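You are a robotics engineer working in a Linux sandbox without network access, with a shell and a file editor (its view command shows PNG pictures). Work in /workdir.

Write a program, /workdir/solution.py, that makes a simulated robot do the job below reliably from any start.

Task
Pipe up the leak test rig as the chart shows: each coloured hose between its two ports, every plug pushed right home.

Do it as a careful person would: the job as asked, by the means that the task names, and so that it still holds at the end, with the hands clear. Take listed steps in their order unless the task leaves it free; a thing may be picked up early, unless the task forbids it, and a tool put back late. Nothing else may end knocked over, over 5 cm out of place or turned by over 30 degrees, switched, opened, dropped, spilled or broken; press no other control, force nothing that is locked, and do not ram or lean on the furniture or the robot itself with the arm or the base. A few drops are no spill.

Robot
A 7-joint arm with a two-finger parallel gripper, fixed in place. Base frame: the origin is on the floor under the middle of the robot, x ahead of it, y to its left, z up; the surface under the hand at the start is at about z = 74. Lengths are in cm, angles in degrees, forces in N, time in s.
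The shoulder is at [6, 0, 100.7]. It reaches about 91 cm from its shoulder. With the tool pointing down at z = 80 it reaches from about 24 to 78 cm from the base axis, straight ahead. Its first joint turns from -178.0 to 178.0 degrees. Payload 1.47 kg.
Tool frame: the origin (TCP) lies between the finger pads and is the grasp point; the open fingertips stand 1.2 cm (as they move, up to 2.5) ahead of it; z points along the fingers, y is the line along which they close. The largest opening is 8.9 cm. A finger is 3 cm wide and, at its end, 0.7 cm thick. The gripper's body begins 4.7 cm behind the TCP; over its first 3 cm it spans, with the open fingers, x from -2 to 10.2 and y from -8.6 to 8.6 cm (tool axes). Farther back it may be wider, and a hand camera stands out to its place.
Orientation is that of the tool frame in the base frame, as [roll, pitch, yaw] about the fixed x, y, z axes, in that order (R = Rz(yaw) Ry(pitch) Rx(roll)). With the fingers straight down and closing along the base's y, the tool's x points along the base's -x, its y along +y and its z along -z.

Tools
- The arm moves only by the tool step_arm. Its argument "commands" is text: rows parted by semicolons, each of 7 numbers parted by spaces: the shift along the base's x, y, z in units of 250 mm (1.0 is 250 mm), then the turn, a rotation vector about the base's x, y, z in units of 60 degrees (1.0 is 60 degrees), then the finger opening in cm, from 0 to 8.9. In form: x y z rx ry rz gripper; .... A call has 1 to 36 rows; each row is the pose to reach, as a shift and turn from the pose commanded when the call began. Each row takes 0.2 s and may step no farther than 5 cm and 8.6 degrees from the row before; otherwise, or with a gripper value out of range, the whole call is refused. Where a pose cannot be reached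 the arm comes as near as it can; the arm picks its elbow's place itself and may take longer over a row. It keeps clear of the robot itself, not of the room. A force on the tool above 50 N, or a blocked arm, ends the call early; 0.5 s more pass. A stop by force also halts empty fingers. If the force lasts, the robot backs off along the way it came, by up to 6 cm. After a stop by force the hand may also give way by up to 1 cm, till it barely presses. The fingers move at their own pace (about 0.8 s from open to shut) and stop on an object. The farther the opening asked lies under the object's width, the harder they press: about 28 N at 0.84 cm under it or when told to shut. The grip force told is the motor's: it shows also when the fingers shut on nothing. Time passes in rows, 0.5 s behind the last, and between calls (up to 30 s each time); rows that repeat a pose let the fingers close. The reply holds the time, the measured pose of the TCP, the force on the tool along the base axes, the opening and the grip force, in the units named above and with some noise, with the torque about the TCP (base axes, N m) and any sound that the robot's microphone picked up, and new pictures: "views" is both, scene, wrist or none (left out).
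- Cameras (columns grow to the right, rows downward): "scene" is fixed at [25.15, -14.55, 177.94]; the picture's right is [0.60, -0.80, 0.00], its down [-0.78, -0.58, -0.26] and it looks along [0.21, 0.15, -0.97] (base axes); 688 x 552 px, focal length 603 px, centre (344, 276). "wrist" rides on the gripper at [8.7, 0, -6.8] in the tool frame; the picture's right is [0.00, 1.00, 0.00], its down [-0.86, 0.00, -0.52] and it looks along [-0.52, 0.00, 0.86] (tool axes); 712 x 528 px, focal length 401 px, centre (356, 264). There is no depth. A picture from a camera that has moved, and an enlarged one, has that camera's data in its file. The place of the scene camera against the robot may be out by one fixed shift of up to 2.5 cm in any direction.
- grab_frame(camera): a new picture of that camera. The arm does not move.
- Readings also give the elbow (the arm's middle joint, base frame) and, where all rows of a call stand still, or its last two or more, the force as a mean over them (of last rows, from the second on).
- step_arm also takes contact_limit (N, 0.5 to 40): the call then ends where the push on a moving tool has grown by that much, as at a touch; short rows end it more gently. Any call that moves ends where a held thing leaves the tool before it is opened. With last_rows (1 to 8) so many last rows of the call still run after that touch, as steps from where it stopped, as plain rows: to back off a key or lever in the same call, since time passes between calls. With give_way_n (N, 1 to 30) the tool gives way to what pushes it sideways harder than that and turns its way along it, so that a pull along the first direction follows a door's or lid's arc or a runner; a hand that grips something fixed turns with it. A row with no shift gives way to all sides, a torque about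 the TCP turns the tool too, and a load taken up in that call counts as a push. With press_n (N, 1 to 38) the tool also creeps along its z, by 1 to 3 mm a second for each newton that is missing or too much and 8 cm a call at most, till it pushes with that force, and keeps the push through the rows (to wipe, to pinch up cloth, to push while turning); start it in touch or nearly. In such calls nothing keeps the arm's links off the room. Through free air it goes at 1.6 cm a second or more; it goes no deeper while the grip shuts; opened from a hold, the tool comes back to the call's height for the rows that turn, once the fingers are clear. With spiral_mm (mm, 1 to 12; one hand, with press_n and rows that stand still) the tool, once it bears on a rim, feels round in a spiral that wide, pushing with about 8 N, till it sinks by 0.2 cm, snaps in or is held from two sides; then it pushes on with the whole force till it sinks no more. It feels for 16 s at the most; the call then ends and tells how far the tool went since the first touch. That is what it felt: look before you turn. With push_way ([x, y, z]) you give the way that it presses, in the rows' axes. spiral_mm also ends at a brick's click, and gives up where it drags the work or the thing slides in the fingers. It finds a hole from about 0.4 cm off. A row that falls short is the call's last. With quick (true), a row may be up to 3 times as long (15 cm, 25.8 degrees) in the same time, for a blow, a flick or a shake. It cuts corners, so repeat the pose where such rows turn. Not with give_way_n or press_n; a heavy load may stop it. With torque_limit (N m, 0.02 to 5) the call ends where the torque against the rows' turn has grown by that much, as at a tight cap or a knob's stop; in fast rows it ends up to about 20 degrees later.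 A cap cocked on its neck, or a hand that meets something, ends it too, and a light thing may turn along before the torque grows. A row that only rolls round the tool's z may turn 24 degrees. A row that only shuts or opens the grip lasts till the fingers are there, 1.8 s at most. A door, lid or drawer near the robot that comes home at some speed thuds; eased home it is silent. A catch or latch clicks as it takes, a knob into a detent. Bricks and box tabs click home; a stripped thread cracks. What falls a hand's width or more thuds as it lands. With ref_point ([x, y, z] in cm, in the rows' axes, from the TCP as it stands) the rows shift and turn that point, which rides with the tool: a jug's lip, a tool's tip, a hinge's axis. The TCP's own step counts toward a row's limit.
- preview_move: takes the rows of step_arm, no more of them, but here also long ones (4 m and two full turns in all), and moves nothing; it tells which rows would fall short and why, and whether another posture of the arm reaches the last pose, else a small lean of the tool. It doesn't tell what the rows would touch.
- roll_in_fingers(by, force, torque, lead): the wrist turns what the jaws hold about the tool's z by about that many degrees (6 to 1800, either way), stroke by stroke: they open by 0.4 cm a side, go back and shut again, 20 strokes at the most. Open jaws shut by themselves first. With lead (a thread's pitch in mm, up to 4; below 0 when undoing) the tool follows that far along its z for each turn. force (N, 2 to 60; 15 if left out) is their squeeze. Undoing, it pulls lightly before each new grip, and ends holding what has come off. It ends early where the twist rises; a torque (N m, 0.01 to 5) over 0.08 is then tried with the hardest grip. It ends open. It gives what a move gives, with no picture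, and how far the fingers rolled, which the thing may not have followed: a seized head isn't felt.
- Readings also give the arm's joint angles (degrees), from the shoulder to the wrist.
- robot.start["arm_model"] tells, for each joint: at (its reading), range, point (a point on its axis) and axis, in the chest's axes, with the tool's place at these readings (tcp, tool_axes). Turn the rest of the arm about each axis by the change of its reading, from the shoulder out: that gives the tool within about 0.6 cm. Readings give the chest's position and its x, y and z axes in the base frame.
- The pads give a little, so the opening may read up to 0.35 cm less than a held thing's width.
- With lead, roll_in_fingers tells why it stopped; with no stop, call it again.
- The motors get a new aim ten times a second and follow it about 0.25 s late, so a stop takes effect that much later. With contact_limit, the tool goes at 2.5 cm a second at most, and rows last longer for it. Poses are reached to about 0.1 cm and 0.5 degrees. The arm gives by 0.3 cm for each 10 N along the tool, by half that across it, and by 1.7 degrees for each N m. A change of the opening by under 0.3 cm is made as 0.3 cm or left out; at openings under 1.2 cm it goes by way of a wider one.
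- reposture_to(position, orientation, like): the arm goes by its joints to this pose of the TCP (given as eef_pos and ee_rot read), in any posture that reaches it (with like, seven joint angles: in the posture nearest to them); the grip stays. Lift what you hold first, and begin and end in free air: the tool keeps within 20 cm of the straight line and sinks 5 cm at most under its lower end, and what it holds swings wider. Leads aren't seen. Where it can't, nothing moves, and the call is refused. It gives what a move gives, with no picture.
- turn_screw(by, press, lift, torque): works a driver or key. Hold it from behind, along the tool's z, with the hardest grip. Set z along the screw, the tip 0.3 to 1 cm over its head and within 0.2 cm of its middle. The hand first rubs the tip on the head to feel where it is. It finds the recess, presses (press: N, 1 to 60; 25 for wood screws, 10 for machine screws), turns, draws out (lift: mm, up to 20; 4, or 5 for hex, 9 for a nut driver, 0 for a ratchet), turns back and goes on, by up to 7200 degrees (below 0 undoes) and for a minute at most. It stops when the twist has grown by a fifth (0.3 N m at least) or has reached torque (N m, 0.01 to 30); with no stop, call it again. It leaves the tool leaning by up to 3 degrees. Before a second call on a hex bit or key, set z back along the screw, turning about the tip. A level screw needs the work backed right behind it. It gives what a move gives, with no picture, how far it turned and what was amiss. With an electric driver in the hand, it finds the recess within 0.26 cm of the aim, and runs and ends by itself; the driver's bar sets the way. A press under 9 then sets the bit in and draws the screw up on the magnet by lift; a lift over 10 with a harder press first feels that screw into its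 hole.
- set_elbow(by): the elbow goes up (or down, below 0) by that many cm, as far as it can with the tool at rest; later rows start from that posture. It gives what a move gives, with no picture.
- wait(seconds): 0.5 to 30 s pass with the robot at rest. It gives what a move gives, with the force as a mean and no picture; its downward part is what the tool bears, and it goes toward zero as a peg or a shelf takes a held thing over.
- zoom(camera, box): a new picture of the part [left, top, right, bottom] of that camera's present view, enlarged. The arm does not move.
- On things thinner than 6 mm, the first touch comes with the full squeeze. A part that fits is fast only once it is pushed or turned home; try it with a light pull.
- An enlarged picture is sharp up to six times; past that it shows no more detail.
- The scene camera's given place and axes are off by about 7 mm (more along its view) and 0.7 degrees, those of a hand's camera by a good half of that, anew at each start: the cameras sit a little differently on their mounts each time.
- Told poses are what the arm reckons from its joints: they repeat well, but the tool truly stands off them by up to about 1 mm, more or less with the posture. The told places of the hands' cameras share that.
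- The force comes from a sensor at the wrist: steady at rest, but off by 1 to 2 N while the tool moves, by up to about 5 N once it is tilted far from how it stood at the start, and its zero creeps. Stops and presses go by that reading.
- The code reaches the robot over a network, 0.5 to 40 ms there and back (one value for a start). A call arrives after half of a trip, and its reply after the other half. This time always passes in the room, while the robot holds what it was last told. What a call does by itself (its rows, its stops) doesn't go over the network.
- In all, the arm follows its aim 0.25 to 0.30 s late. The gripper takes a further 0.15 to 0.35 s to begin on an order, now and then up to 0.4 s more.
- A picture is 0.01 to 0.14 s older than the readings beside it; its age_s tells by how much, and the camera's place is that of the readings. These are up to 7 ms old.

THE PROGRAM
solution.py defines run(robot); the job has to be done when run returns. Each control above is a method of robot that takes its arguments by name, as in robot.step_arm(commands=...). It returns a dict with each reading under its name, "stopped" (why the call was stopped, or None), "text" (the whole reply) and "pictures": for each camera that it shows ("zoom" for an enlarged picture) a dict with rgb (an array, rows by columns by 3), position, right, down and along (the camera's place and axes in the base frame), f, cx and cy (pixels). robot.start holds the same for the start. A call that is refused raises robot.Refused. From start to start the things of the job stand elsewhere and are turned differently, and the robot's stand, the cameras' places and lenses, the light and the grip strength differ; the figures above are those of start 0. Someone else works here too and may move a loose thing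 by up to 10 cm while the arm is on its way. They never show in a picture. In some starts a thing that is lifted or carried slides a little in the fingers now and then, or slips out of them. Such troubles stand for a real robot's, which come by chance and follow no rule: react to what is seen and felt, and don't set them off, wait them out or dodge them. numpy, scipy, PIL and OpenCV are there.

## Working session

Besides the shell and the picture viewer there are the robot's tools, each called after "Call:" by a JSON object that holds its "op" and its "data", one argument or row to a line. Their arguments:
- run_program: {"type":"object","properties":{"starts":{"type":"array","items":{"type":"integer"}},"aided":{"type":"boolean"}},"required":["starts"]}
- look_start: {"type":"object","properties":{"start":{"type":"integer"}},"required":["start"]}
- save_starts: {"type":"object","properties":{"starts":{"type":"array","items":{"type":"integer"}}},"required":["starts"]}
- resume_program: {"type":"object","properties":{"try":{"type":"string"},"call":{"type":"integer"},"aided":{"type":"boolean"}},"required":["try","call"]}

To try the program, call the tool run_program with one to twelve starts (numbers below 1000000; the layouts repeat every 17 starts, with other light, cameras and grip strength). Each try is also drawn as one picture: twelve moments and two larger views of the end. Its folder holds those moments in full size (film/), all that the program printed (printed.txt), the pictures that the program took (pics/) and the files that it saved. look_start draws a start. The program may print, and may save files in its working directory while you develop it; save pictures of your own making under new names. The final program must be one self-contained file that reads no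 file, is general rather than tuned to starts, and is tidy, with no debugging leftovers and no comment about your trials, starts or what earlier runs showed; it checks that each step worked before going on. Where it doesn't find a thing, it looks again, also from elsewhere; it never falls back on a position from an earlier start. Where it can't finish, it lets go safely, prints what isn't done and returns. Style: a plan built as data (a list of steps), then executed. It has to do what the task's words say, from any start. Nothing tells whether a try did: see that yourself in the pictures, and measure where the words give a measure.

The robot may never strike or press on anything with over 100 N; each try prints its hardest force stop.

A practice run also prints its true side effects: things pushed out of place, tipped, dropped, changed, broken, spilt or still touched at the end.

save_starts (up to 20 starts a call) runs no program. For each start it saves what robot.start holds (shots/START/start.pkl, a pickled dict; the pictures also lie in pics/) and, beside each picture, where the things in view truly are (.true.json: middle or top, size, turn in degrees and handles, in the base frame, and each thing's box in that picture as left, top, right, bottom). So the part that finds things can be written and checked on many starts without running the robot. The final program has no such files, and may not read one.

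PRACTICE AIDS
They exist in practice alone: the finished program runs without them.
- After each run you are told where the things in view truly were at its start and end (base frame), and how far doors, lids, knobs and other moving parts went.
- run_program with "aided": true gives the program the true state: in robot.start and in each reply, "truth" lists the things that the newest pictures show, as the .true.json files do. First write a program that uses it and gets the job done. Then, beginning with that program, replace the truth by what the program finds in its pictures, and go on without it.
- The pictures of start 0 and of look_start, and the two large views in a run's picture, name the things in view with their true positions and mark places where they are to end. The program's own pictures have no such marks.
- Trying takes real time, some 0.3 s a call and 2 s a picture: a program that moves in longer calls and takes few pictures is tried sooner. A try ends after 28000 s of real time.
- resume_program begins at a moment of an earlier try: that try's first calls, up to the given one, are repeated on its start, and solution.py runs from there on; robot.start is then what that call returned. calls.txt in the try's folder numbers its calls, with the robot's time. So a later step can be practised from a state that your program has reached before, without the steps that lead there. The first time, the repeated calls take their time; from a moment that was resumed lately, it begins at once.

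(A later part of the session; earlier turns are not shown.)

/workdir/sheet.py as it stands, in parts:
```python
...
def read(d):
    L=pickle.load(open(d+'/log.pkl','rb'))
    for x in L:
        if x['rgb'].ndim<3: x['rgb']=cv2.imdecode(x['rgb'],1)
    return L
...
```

```bash
cd /workdir; ls; ls shots/0 shots/0/pics; ls runs | tail -20; cat spy.py | head -120
```

```text
__pycache__
ba0.py
col.py
dev.py
ed.py
exp.py
exp2.py
fake.py
g.py
load.py
my
pics
prof.py
runs
seg.py
sheet.py
shots
solution.py
spy.py
src
start0
t1.py
t10.py
t11.py
t12.py
t13.py
t14.py
t15.py
t16.py
t17.py
t18.py
t19.py
t2.py
t20.py
t21.py
t22.py
t23.py
t24.py
t25.py
t26.py
t27.py
t28.py
t29.py
t3.py
t30.py
t31.py
t32.py
t33.py
t34.py
t4.py
t5.py
t6.py
t7.py
t8.py
t9.py
tr.sh
shots/0:
pics
start.pkl

shots/0/pics:
000_scene.json
000_scene.png
000_scene.true.json
000_wrist.json
000_wrist.png
000_wrist.true.json
025_start4
025_start6
025_start8
026_start0
026_start15
026_start6
026_start8
027_start0
027_start1
027_start6
027_start8
028_start6
029_start11
029_start13
029_start14
029_start18
029_start2
029_start5
029_start6
029_start8
"""dev harness: logs every call and the job's steps, with the truth where there is one"""
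import time,pickle,numpy as np,traceback,cv2
class Watchdog(BaseException): pass
SKIP=('stopped','text','clock','eef_pos','ee_rot','wrist_force','moment','opening','grip_force','joint angles','elbow','chest position','chest axes','pictures','truth',"joints allow a turn about the tool's z of",'mean force','stops so far')
class Spy:
    def __init__(s,robot,calls,secs):
        s._r=robot; s._n=calls; s._t0=time.time(); s._t=s._t0+secs; s.start=robot.start; s.Refused=robot.Refused
        s.f=open('trace.txt','w'); s.k=0; s.truth={}; s.log=[]; s.tag=''; s.last=robot.start
    def note(s,*a): print(*a,file=s.f,flush=True)
    def __getattr__(s,k):
        f=getattr(s._r,k)
        def g(**kw):
            s._n-=1
            if s._n<0 or time.time()>s._t: raise Watchdog('watchdog')
            try: r=f(**kw)
            except s.Refused as e:
                s.note('   REFUSED',k,str(e)[:200]); raise
            s.k+=1
            if r.get('pictures'):
                if r.get('truth'):
                    for n in {t['name'] for t in r['truth']}: s.truth[n]=[t for t in r['truth'] if t['name']==n]
                for key,pic in r['pictures'].items():
                    d=dict(pic); d['rgb']=cv2.imencode('.png',d['rgb'])[1]
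                    d.update(tag=f"{s.k} {s.tag}",cam=kw.get('camera'),key=key,truth=r.get('truth'),eef=s.last['eef_pos'],rot=s.last['ee_rot'],opening=s.last['opening']); s.log.append(d)
                s.note(f'   {s.k} pic#{len(s.log)-1}',k,kw.get('camera'))
            else:
                s.last=r
                opt={a:b for a,b in kw.items() if a not in('commands','position','orientation','like')}
                s.note(f'   {s.k}',k[:6],kw.get('commands','').count(';')+1,opt or '',r['clock'],r['eef_pos'],np.round(r['ee_rot']).astype(int).tolist(),'F',r['wrist_force'],'M',r['moment'],'op',r['opening'],'q',np.round(r['joint angles']).astype(int).tolist(),r['stopped'] or '',{a:b for a,b in r.items() if a not in SKIP} or '')
                if 'press_n' in kw: s.note('      TEXT',r['text'].replace('\n',' | ')[-420:])
            return r
        return g
def fmt(v,n=2): return '['+' '.join(f'{x:.{n}f}' for x in v)+']'
def go(S,robot,calls=700,secs=1500,scene=True,plan=None,setup=None):
    spy=Spy(robot,calls,secs); J=S.Job; state={}
    def terr(job,plug):
        tt=spy.truth.get(plug.colour+' hose plug') or []
        if not tt: return ''
        t=min(tt,key=lambda t:np.linalg.norm(t['centre']-plug.middle))
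        return f"err{fmt(plug.middle-t['centre'])} yaw{S.wrap(S.azimuth(plug.axis)-t['yaw']+90):.0f} tilt{np.degrees(np.arccos(abs(plug.axis[2]))):.0f}/{t['tilt']}"
    def desc(job,p): return f"{p.colour} {fmt(job.rig.local(p.middle),1)} az{S.wrap(S.azimuth(p.axis)-job.rig.right):.0f} dip{-np.degrees(np.arcsin(p.axis[2])):.0f} s{p.score:.2f} {terr(job,p)}"
    def shot(job,point,k=2.2):
        if not scene: return
        c=robot.start['pictures']['scene']; d=np.asarray(point)-c['position']; z=d@c['along']
        u,v=c['cx']+c['f']*(d@c['right'])/z,c['cy']+c['f']*(d@c['down'])/z; h,w=c['rgb'].shape[:2]
        k=max(1,z/c['f']*w/(110/k)); a,b=w/2/k,h/2/k; u=np.clip(u,a,w-a); v=np.clip(v,b,h-b)
        spy.zoom(camera='scene',box=[int(u-a),int(v-b),int(u+a),int(v+b)])
    def wrap(name,before=None,after=None):
        if not hasattr(J,name): return
        f=getattr(J,name)
        def g(job,*a,**kw):
            state['job']=job; old=spy.tag; spy.tag=name
            spy.note('>',name,*[x for x in a if isinstance(x,(str,int,float,type(None)))],before(job,*a) if before else '')
            try: r=f(job,*a,**kw)
            except S.Trouble as e:
                spy.note('!',name,e)
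                if name in('pick','push_home','bring','set_down','lay_free_end','unplug','locate','haul_in','regrip'): spy.tag='FAIL '+name; shot(job,job.arm.p,3)
                raise
            finally: spy.tag=old
            if after: spy.tag='/'+name; spy.note('<',name,after(job,r,*a) or ''); spy.tag=old
            return r
        setattr(J,name,g)
    def world_held(job): return S.Plug(job.held.colour,job.arm.p+job.arm.R@job.held.middle,job.arm.R@job.held.axis,job.held.score)
    def held(job): return f"held {fmt(job.held.middle)} ang{job.held_angle():.1f} y{job.held.axis[1]:.3f} s{job.held.score:.2f}"
    def after_survey(job,r):
        pickle.dump((job.rig.origin,job.rig.right,job.arm.mount),open('rig.pkl','wb'))
        return f"{fmt(job.rig.origin)} {job.rig.right:.1f} order {[c for c,_,_ in job.order]} mount{fmt(job.arm.mount[:3])}{fmt(np.degrees(job.arm.mount[3:]))}\n"+'\n'.join('    '+desc(job,p) for c in job.hints.values() for p in c)
    wrap('survey',None,after_survey); wrap('connect',None,lambda job,r,*a: shot(job,job.rig.world((0,-10,3)),1.6))
    wrap('locate',None,lambda job,r,*a:' | '.join(desc(job,p) for p in r[0]))
    wrap('pick',lambda job,g,*a:f"angle{g.angle} roll{g.roll} skew{g.skew} op{g.opening} sh{g.shift} cost{g.cost:.1f} {fmt(job.rig.local(g.plug.middle),1)}",lambda job,r,*a:held(job))
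    wrap('measure_hold',lambda job,*a:state.update(prior=world_held(job)) or held(job),lambda job,r,*a:held(job)+' '+terr(job,world_held(job))+' prior '+terr(job,state['prior']))
    wrap('bring',None,lambda job,r,*a:(shot(job,job.arm.p,2.2),f'lean {a[2]}')[1])
    wrap('regrip',None,lambda job,r,*a:(shot(job,job.arm.p,3) if not r else 0,f'{r} w{job.width}')[1])
    wrap('set_down',None,lambda job,r,*a:f'{fmt(job.rig.local(r.middle),0)} az{S.wrap(S.azimuth(r.axis)-job.rig.right):.0f}')
    wrap('haul_in',None,lambda job,r,*a:(shot(job,job.arm.p,2.2),'')[1])
    ss=S.Grasp.sidestep
    def side(g,room):
        r=ss(g,room)
        if spy.tag=='pick': spy.note('  side',r and round(np.linalg.norm(r.p-g.p),1))
        return r
    S.Grasp.sidestep=side
    for n in('push_home','recover','let_go','inspect','stand_clear','unplug','check_ports','fetch'): wrap(n)
    wrap('lay_free_end',None,lambda job,r,c,*a:(shot(job,job.arm.p,2.2),'')[1])
    def kk(job,*a): state.update(k=spy.k); return ''
    wrap('enter',kk,lambda job,r,m,*a:f"sunk {job.sunk(m):.2f}{'S'*job.has_snapped()} n{spy.k-state['k']}")
    wrap('seat',kk,lambda job,r,m,*a:f"{job.sunk(m):.2f} w{job.width} F{job.arm.force[2]:.0f} n{spy.k-state['k']}")
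    fp=S.follow_plug
    def follow(p,pic):
        r=fp(p,pic); spy.note(f'  f{np.linalg.norm(r.at(-.9)-p.at(-.9)):.1f}/{r.score:.2f}'); return r
    S.follow_plug=follow
    sl=S.standing_lift
    def lift(pics,colour,mouth):
        r=sl(pics,colour,mouth); tt=spy.truth.get(colour+' hose plug') or []
        t=min(tt,key=lambda t:np.linalg.norm(t['centre']-mouth),default=None)
        spy.note('  lift',colour,fmt(r),t and (fmt(t['centre']-mouth-[0,0,.9]),t['tilt'])); return r
    S.standing_lift=lift
    if plan: mp=S.make_plan; S.make_plan=lambda order: plan(mp(order))
    if setup: setup(S,spy)
    try: S.run(spy)
    except Watchdog: print('WATCHDOG')
    except Exception: print(traceback.format_exc()[-900:])
    pickle.dump(spy.log,open('log.pkl','wb'))
    job=state.get('job')
    print('filled',job and job.room and len(job.room.filled),job and job.proud,'clock',spy.last['clock'],'calls',spy.k,'real',round(time.time()-spy._t0))
```

View /workdir/start0/pics/000_scene.png

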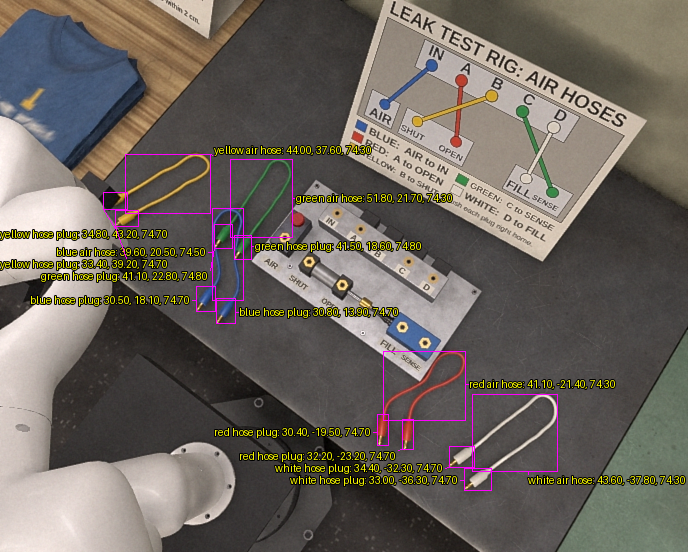

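```bash
cd /workdir; cat src/*.py > my/cand.py; python3 - <<'E'
import re,ast
s=open('my/cand.py').read()
t=ast.parse(s)
names=set()
for n in ast.walk(t):
    if isinstance(n,(ast.FunctionDef,ast.ClassDef)): names.add(n.name)
    if isinstance(n,ast.Name) and isinstance(n.ctx,ast.Store): names.add(n.id)
    if isinstance(n,ast.Attribute) and isinstance(n.ctx,ast.Store): names.add(n.attr)
    if isinstance(n,ast.arg): names.add(n.arg)
    if isinstance(n,ast.alias): names.add(n.asname or n.name)
for n in sorted(names):
    c=len(re.findall(r'\b'+re.escape(n)+r'\b',s))
    if c<2: print('once',n)
# unused locals
for f in ast.walk(t):
    if isinstance(f,ast.FunctionDef):
        st={n.id for n in ast.walk(f) if isinstance(n,ast.Name) and isinstance(n.ctx,ast.Store)}|{a.arg for a in f.args.args}
        ld={n.id for n in ast.walk(f) if isinstance(n,ast.Name) and isinstance(n.ctx,ast.Load)}
        u=st-ld-{'_','self'}
        if u: print(f.name,u)
for i,l in enumerate(s.split('\n'),1):
    if len(l)>120: print(i,len(l))
E
cat ed.py; which black ruff yapf autopep8 pyflakes flake8
```

```text
may_hold_plug {'w'}
145 126
239 128
481 124
500 122
559 135
560 123
569 128
581 129
596 131
614 127
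636 123
676 129
684 124
733 121
746 121
770 121
774 125
777 126
818 131
831 123
834 125
875 135
878 133
886 132
933 124
980 121
1008 127
1022 126
1025 123
1036 127
1051 121
1056 124
1062 133
1112 121
1149 126
1155 124
1184 126
1251 126
1260 123
1278 126
1288 129
1292 125
1300 140
1313 131
1314 130
1326 143
1336 128
1345 122
1346 128
1396 121
1405 141
1420 123
1433 124
1444 133
1518 121
1621 131
class Ed:
    def __init__(s,f): s.f='/workdir/'+f; s.t=open(s.f).read()
    def sub(s,a,b):
        assert s.t.count(a)>=1,a
        s.t=s.t.replace(a,b,1); return s
    def between(s,a,b,new):
        i=s.t.index(a); j=s.t.index(b,i) if b else len(s.t)
        s.t=s.t[:i]+new+s.t[j:]; return s
    def save(s): open(s.f,'w').write(s.t)which: no black in (/usr/local/sbin:/usr/local/bin:/usr/sbin:/usr/bin:/sbin:/bin)
which: no ruff in (/usr/local/sbin:/usr/local/bin:/usr/sbin:/usr/bin:/sbin:/bin)
which: no yapf in (/usr/local/sbin:/usr/local/bin:/usr/sbin:/usr/bin:/sbin:/bin)
which: no autopep8 in (/usr/local/sbin:/usr/local/bin:/usr/sbin:/usr/bin:/sbin:/bin)
which: no pyflakes in (/usr/local/sbin:/usr/local/bin:/usr/sbin:/usr/bin:/sbin:/bin)
which: no flake8 in (/usr/local/sbin:/usr/local/bin:/usr/sbin:/usr/bin:/sbin:/bin)
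```

```bash
cd /workdir; for f in src/*.py; do awk -v f=$(basename $f) 'length>120{print f":"NR": "$0}' $f; done
```

```text
a_base.py:145:         found = [q for q in found if q is not None and q[1] > -55 and abs(q[2]) < 30 and abs(q[4]) < 110 and -25 < q[5] < 165]
a_base.py:239:                      "white": (np.minimum(np.minimum(r, g), b) - 0.5 * np.abs(r - b)) * (0.6 + 0.4 * self.creaminess())}[colour]
c_plug.py:43:     to_brass = cv2.distanceTransform((picture.share("brass") < 0.5).astype(np.uint8), cv2.DIST_L2, 3)[rows, columns] / scale
c_plug.py:62:         rows += [(-1.7 * axis + 0.62 * side, unit(side - 0.65 * ahead), False), (-2.2 * axis + 0.455 * side, side, False)]
c_plug.py:121:     middles, axes = np.broadcast_arrays(plug.middle + shifts, Rotation.from_rotvec(np.outer(turns, UP), degrees=True).apply(plug.axis))
c_plug.py:122:     scores = likeness(picture, plug.colour, middles, axes) - 0.04 * np.linalg.norm(shifts, axis=-1) - 0.001 * np.abs(turns)
c_plug.py:131:     return [(s + t * ds, k * (r + t * dr), 0, ds, k * dr, 0, weight) for t in (np.arange(count) + 0.5) / count for k in (-1, 1)]
c_plug.py:143:     + flank((0.75, 0.71), (-1.4, 0.71), 6, 0.6) + flank((-1.53, 0.69), (-1.87, 0.46), 3) + flank((-1.95, 0.44), (-2.41, 0.42), 3)
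c_plug.py:158:     dx, dy = (cv2.remap(cv2.Sobel(image, cv2.CV_32F, k, 1 - k), pixels.astype(np.float32), None, cv2.INTER_LINEAR) for k in (1, 0))
c_plug.py:176:     for blur, keep in zip((0.07, 0.055, 0.04, 0.03, 0.02, 0.02, 0.015, 0.015, 0.015), (400, 200, 120, 80, 60, 40, 30, 20, 20)):
c_plug.py:198:             shapes.append(edge_support(picture, middles, np.broadcast_to(-UP, middles.shape), 0.5, EDGES[EDGES[:, 0] < 1]))
c_plug.py:238:         if guess.score > least - 0.15 and len(fits) < 6 and all(np.linalg.norm(guess.at(-0.3) - p.at(-0.3)) > 1.3 for p in fits):
c_plug.py:246:         return any(np.linalg.norm(np.cross(b.at(-0.3) - p.position, unit(a.at(-0.3) - p.position))) < 1.0 for p in pictures)
d_room.py:43:         to_table = np.maximum(w, np.minimum(TABLE_FRONT - v, np.linalg.norm(points[..., :2], axis=-1) - PEDESTAL_RADIUS))
d_room.py:56:         possible = (np.abs(u) < 62) & (-40 < v) & (v < 18) & ((self.gaps(points, chart=False) > 0.2) | (v < TABLE_FRONT))
d_room.py:80:         tops = [top for u0, u1, v0, v1, top in RIG_BLOCKS if u0 - reach < u < u1 + reach and v0 - reach < v < v1 + reach]
d_room.py:84:         """The plug on the surface if it lies about flat there, else a little lower, so that the pads reach well round it."""
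d_room.py:87:         return Plug(plug.colour, plug.middle - (gap if slope < 0.15 and abs(gap) < 0.42 else 0.1) * UP, plug.axis, plug.score)
d_room.py:128:             depths.append((BODY_RADIUS + 0.15 + balls[:, 3] - np.linalg.norm(centres - other.at(along[..., None]), axis=-1)).max())
d_room.py:141:                    and room.clearance(self.p + d * self.way, self.R, finger_balls(self.opening)) > -dig for d in (0, 2, 6))
d_room.py:144:         """Where a finger would stand on the rig's plate: the same hold once it has pushed the plug off the edge, or None."""
d_room.py:185:         for roll, skew, (opening, shift) in itertools.product(rolls, (0, -6, 6, -12, 12) if shallow else (0, -12, 12, -22, 22), bites):
d_room.py:188:             base = (12 * clutter(Grasp(plug, angles[0], roll, skew, opening, shift), pictures) + (skew / (6 if shallow else 13)) ** 2
d_room.py:196:                 grasp.cost += sum(3.0 for old in avoid if np.linalg.norm(old.p - grasp.p) < 2 and turn_between(old.R, grasp.R) < 20)
d_room.py:243:     best = min(orders, key=lambda order: sum(lies_over[j, i] + 0.06 * (i > j) for i, j in itertools.combinations(order, 2)))
e_job.py:46:             return min(clearance(a + t * (b - a)) for a, b in zip([start] + route, route) for t in np.linspace(0, 1, 14))
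e_job.py:74:         for turn, more, farther in sorted(itertools.product((0, -25, 25), (0, 12, 24), (0, 7)), key=lambda o: np.abs(o).sum()):
e_job.py:88:         usable = ([viewpoint(target, side, tilt, distance) for tilt in tilts] for _, side, tilts, distance in sorted(options))
e_job.py:91:             pictures = [self.view_from(pose) for pose in sorted(poses, key=lambda pose: turn_between(self.arm.R, pose[1]))]
e_job.py:102:                 pose = viewpoint(self.kin.shoulder * [1, 1, 0] + 58 * heading(bearing) + NOMINAL_TABLE * UP, bearing, tilt, 50)
e_job.py:117:         pictures = [self.look(self.rig.world(spot), back + side, tilt, distance) for spot, side, tilt, distance in views]
e_job.py:122:         self.hints = {colour: [plug for p in pictures for plug in find_plugs([p], colour, self.room)] for colour in COLOURS}
e_job.py:128:         queue = [(np.mean([q.middle for q in hints if np.linalg.norm(q.middle - p.middle) < 10], axis=0), p.axis) for p in hints[:1]]
e_job.py:178:         return Plug(plug.colour, (plug.middle - self.arm.p) @ self.arm.R * [1, 0, 1], plug.axis @ self.arm.R * [1, 0, 1])
e_job.py:215:         """Whether another hose is seen to run through the fingers; a plug that stands in the line of sight does not count."""
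e_job.py:221:         return any((sample(picture.share(other), picture.project(slot)).max(axis=1) > 0.5).mean() > 0.7 for other in others)
e_job.py:250:             self.hints[plug.colour] = [Plug(plug.colour, plug.middle * [1, 1, 0] + (self.rig.table + 1) * UP, plug.axis, 1.0)]
e_job.py:317:                     effort = 0.25 * effort + 0.7 * abs(np.linalg.norm(outward) - 17) + 0.3 * twist + 99 * (twist > MOST_TWIST)
e_job.py:326:         """A place fit for a shallow grasp, or None; its hose would draw the plug back from any but one close beside it."""
e_job.py:344:         height = 3.5 + max(self.room.floor_under(plug.middle + t * (before - plug.middle), 4.0) for t in np.linspace(0, 1, 9))
e_job.py:354:         """Leans back to a shallow grasp on a plug just set down; the loosened fingers fence it in. Returns whether it stayed."""
e_job.py:358:         stages = [Grasp(place, angle) for angle in (105, 90, 75, 60, 48, 36) if angle < self.held_angle() - 5 or angle == 36]
e_job.py:366:         grasps = sorted((Grasp(self.held_plug(), angle, opening=FENCE) for angle in SHALLOW_ANGLES), key=lambda g: turn_between(g.R, arm.R))
e_job.py:379:         grasps = (Grasp(Plug(plug.colour, rig.world((u, TABLE_FRONT + back, 0.65)), heading(rig.right + way)), angle, 0, skew, 6.0)
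e_job.py:380:                   for back, skew, angle, way in itertools.product((3, 5, 7), (0, -25, 25), (90, 105, 75, 120, 60, 45), (90, -90)))
e_job.py:392:         arm.glide(GRIP, self.reachable(arm.p + 5 * UP, arm.R), self.reachable(goal, upright), self.reachable(goal - 3 * UP, upright), step=2.0)
e_job.py:402:         height = max(self.rig.table + (25 if self.room.gaps(clear, arches=True) < 6 and self.room.filled else 14) - clear[2], 5)
e_job.py:411:         others = plugs + [p for c in COLOURS if c != colour and self.hints[c] for p in find_plugs(pictures, c, self.room)]
e_job.py:412:         handicaps = {p: 0.0 if anchor else min(min(self.leans(port, 38, self.sense_of(p, plugs)).values()), 9.0) for p in plugs}
e_job.py:462:         """How awkward it is for the hand to lean each way at this port: to the right for sense 1, to the left for -1."""
e_job.py:471:                            + 99 * (q is None or abs(q[6]) > 165) + 5 * sum(abs(wrap(2 * (turn - bad))) < 70 for bad in self.bad_leans[port]))
e_job.py:486:                             key=lambda pair: taking[pair[0]] + setting[pair[1]] + abs(wrap(pair[1] - pair[0] - turn)) / 20)
e_job.py:499:         aloft, down = [(0.9 * a, -20, HOIST), (u + 6 * sense, -19, 38)], [(u + 6 * sense, -19, 26), (u + 4 * sense, -16, 9)]
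e_job.py:510:             begin, end = (90 + wrap(azimuth(np.subtract(spot, PORTS[anchor])) - 90) for spot in (rig.local(self.arm.p), PORTS[port]))
e_job.py:584:         """Places for the pinch, with tool axes, that rock the plug about its stem in a widening spiral round `slant`."""
e_job.py:687:         pictures = [self.look(self.rig.world(spot), self.rig.right + side, tilt, distance) for spot, side, tilt, distance in views]
```

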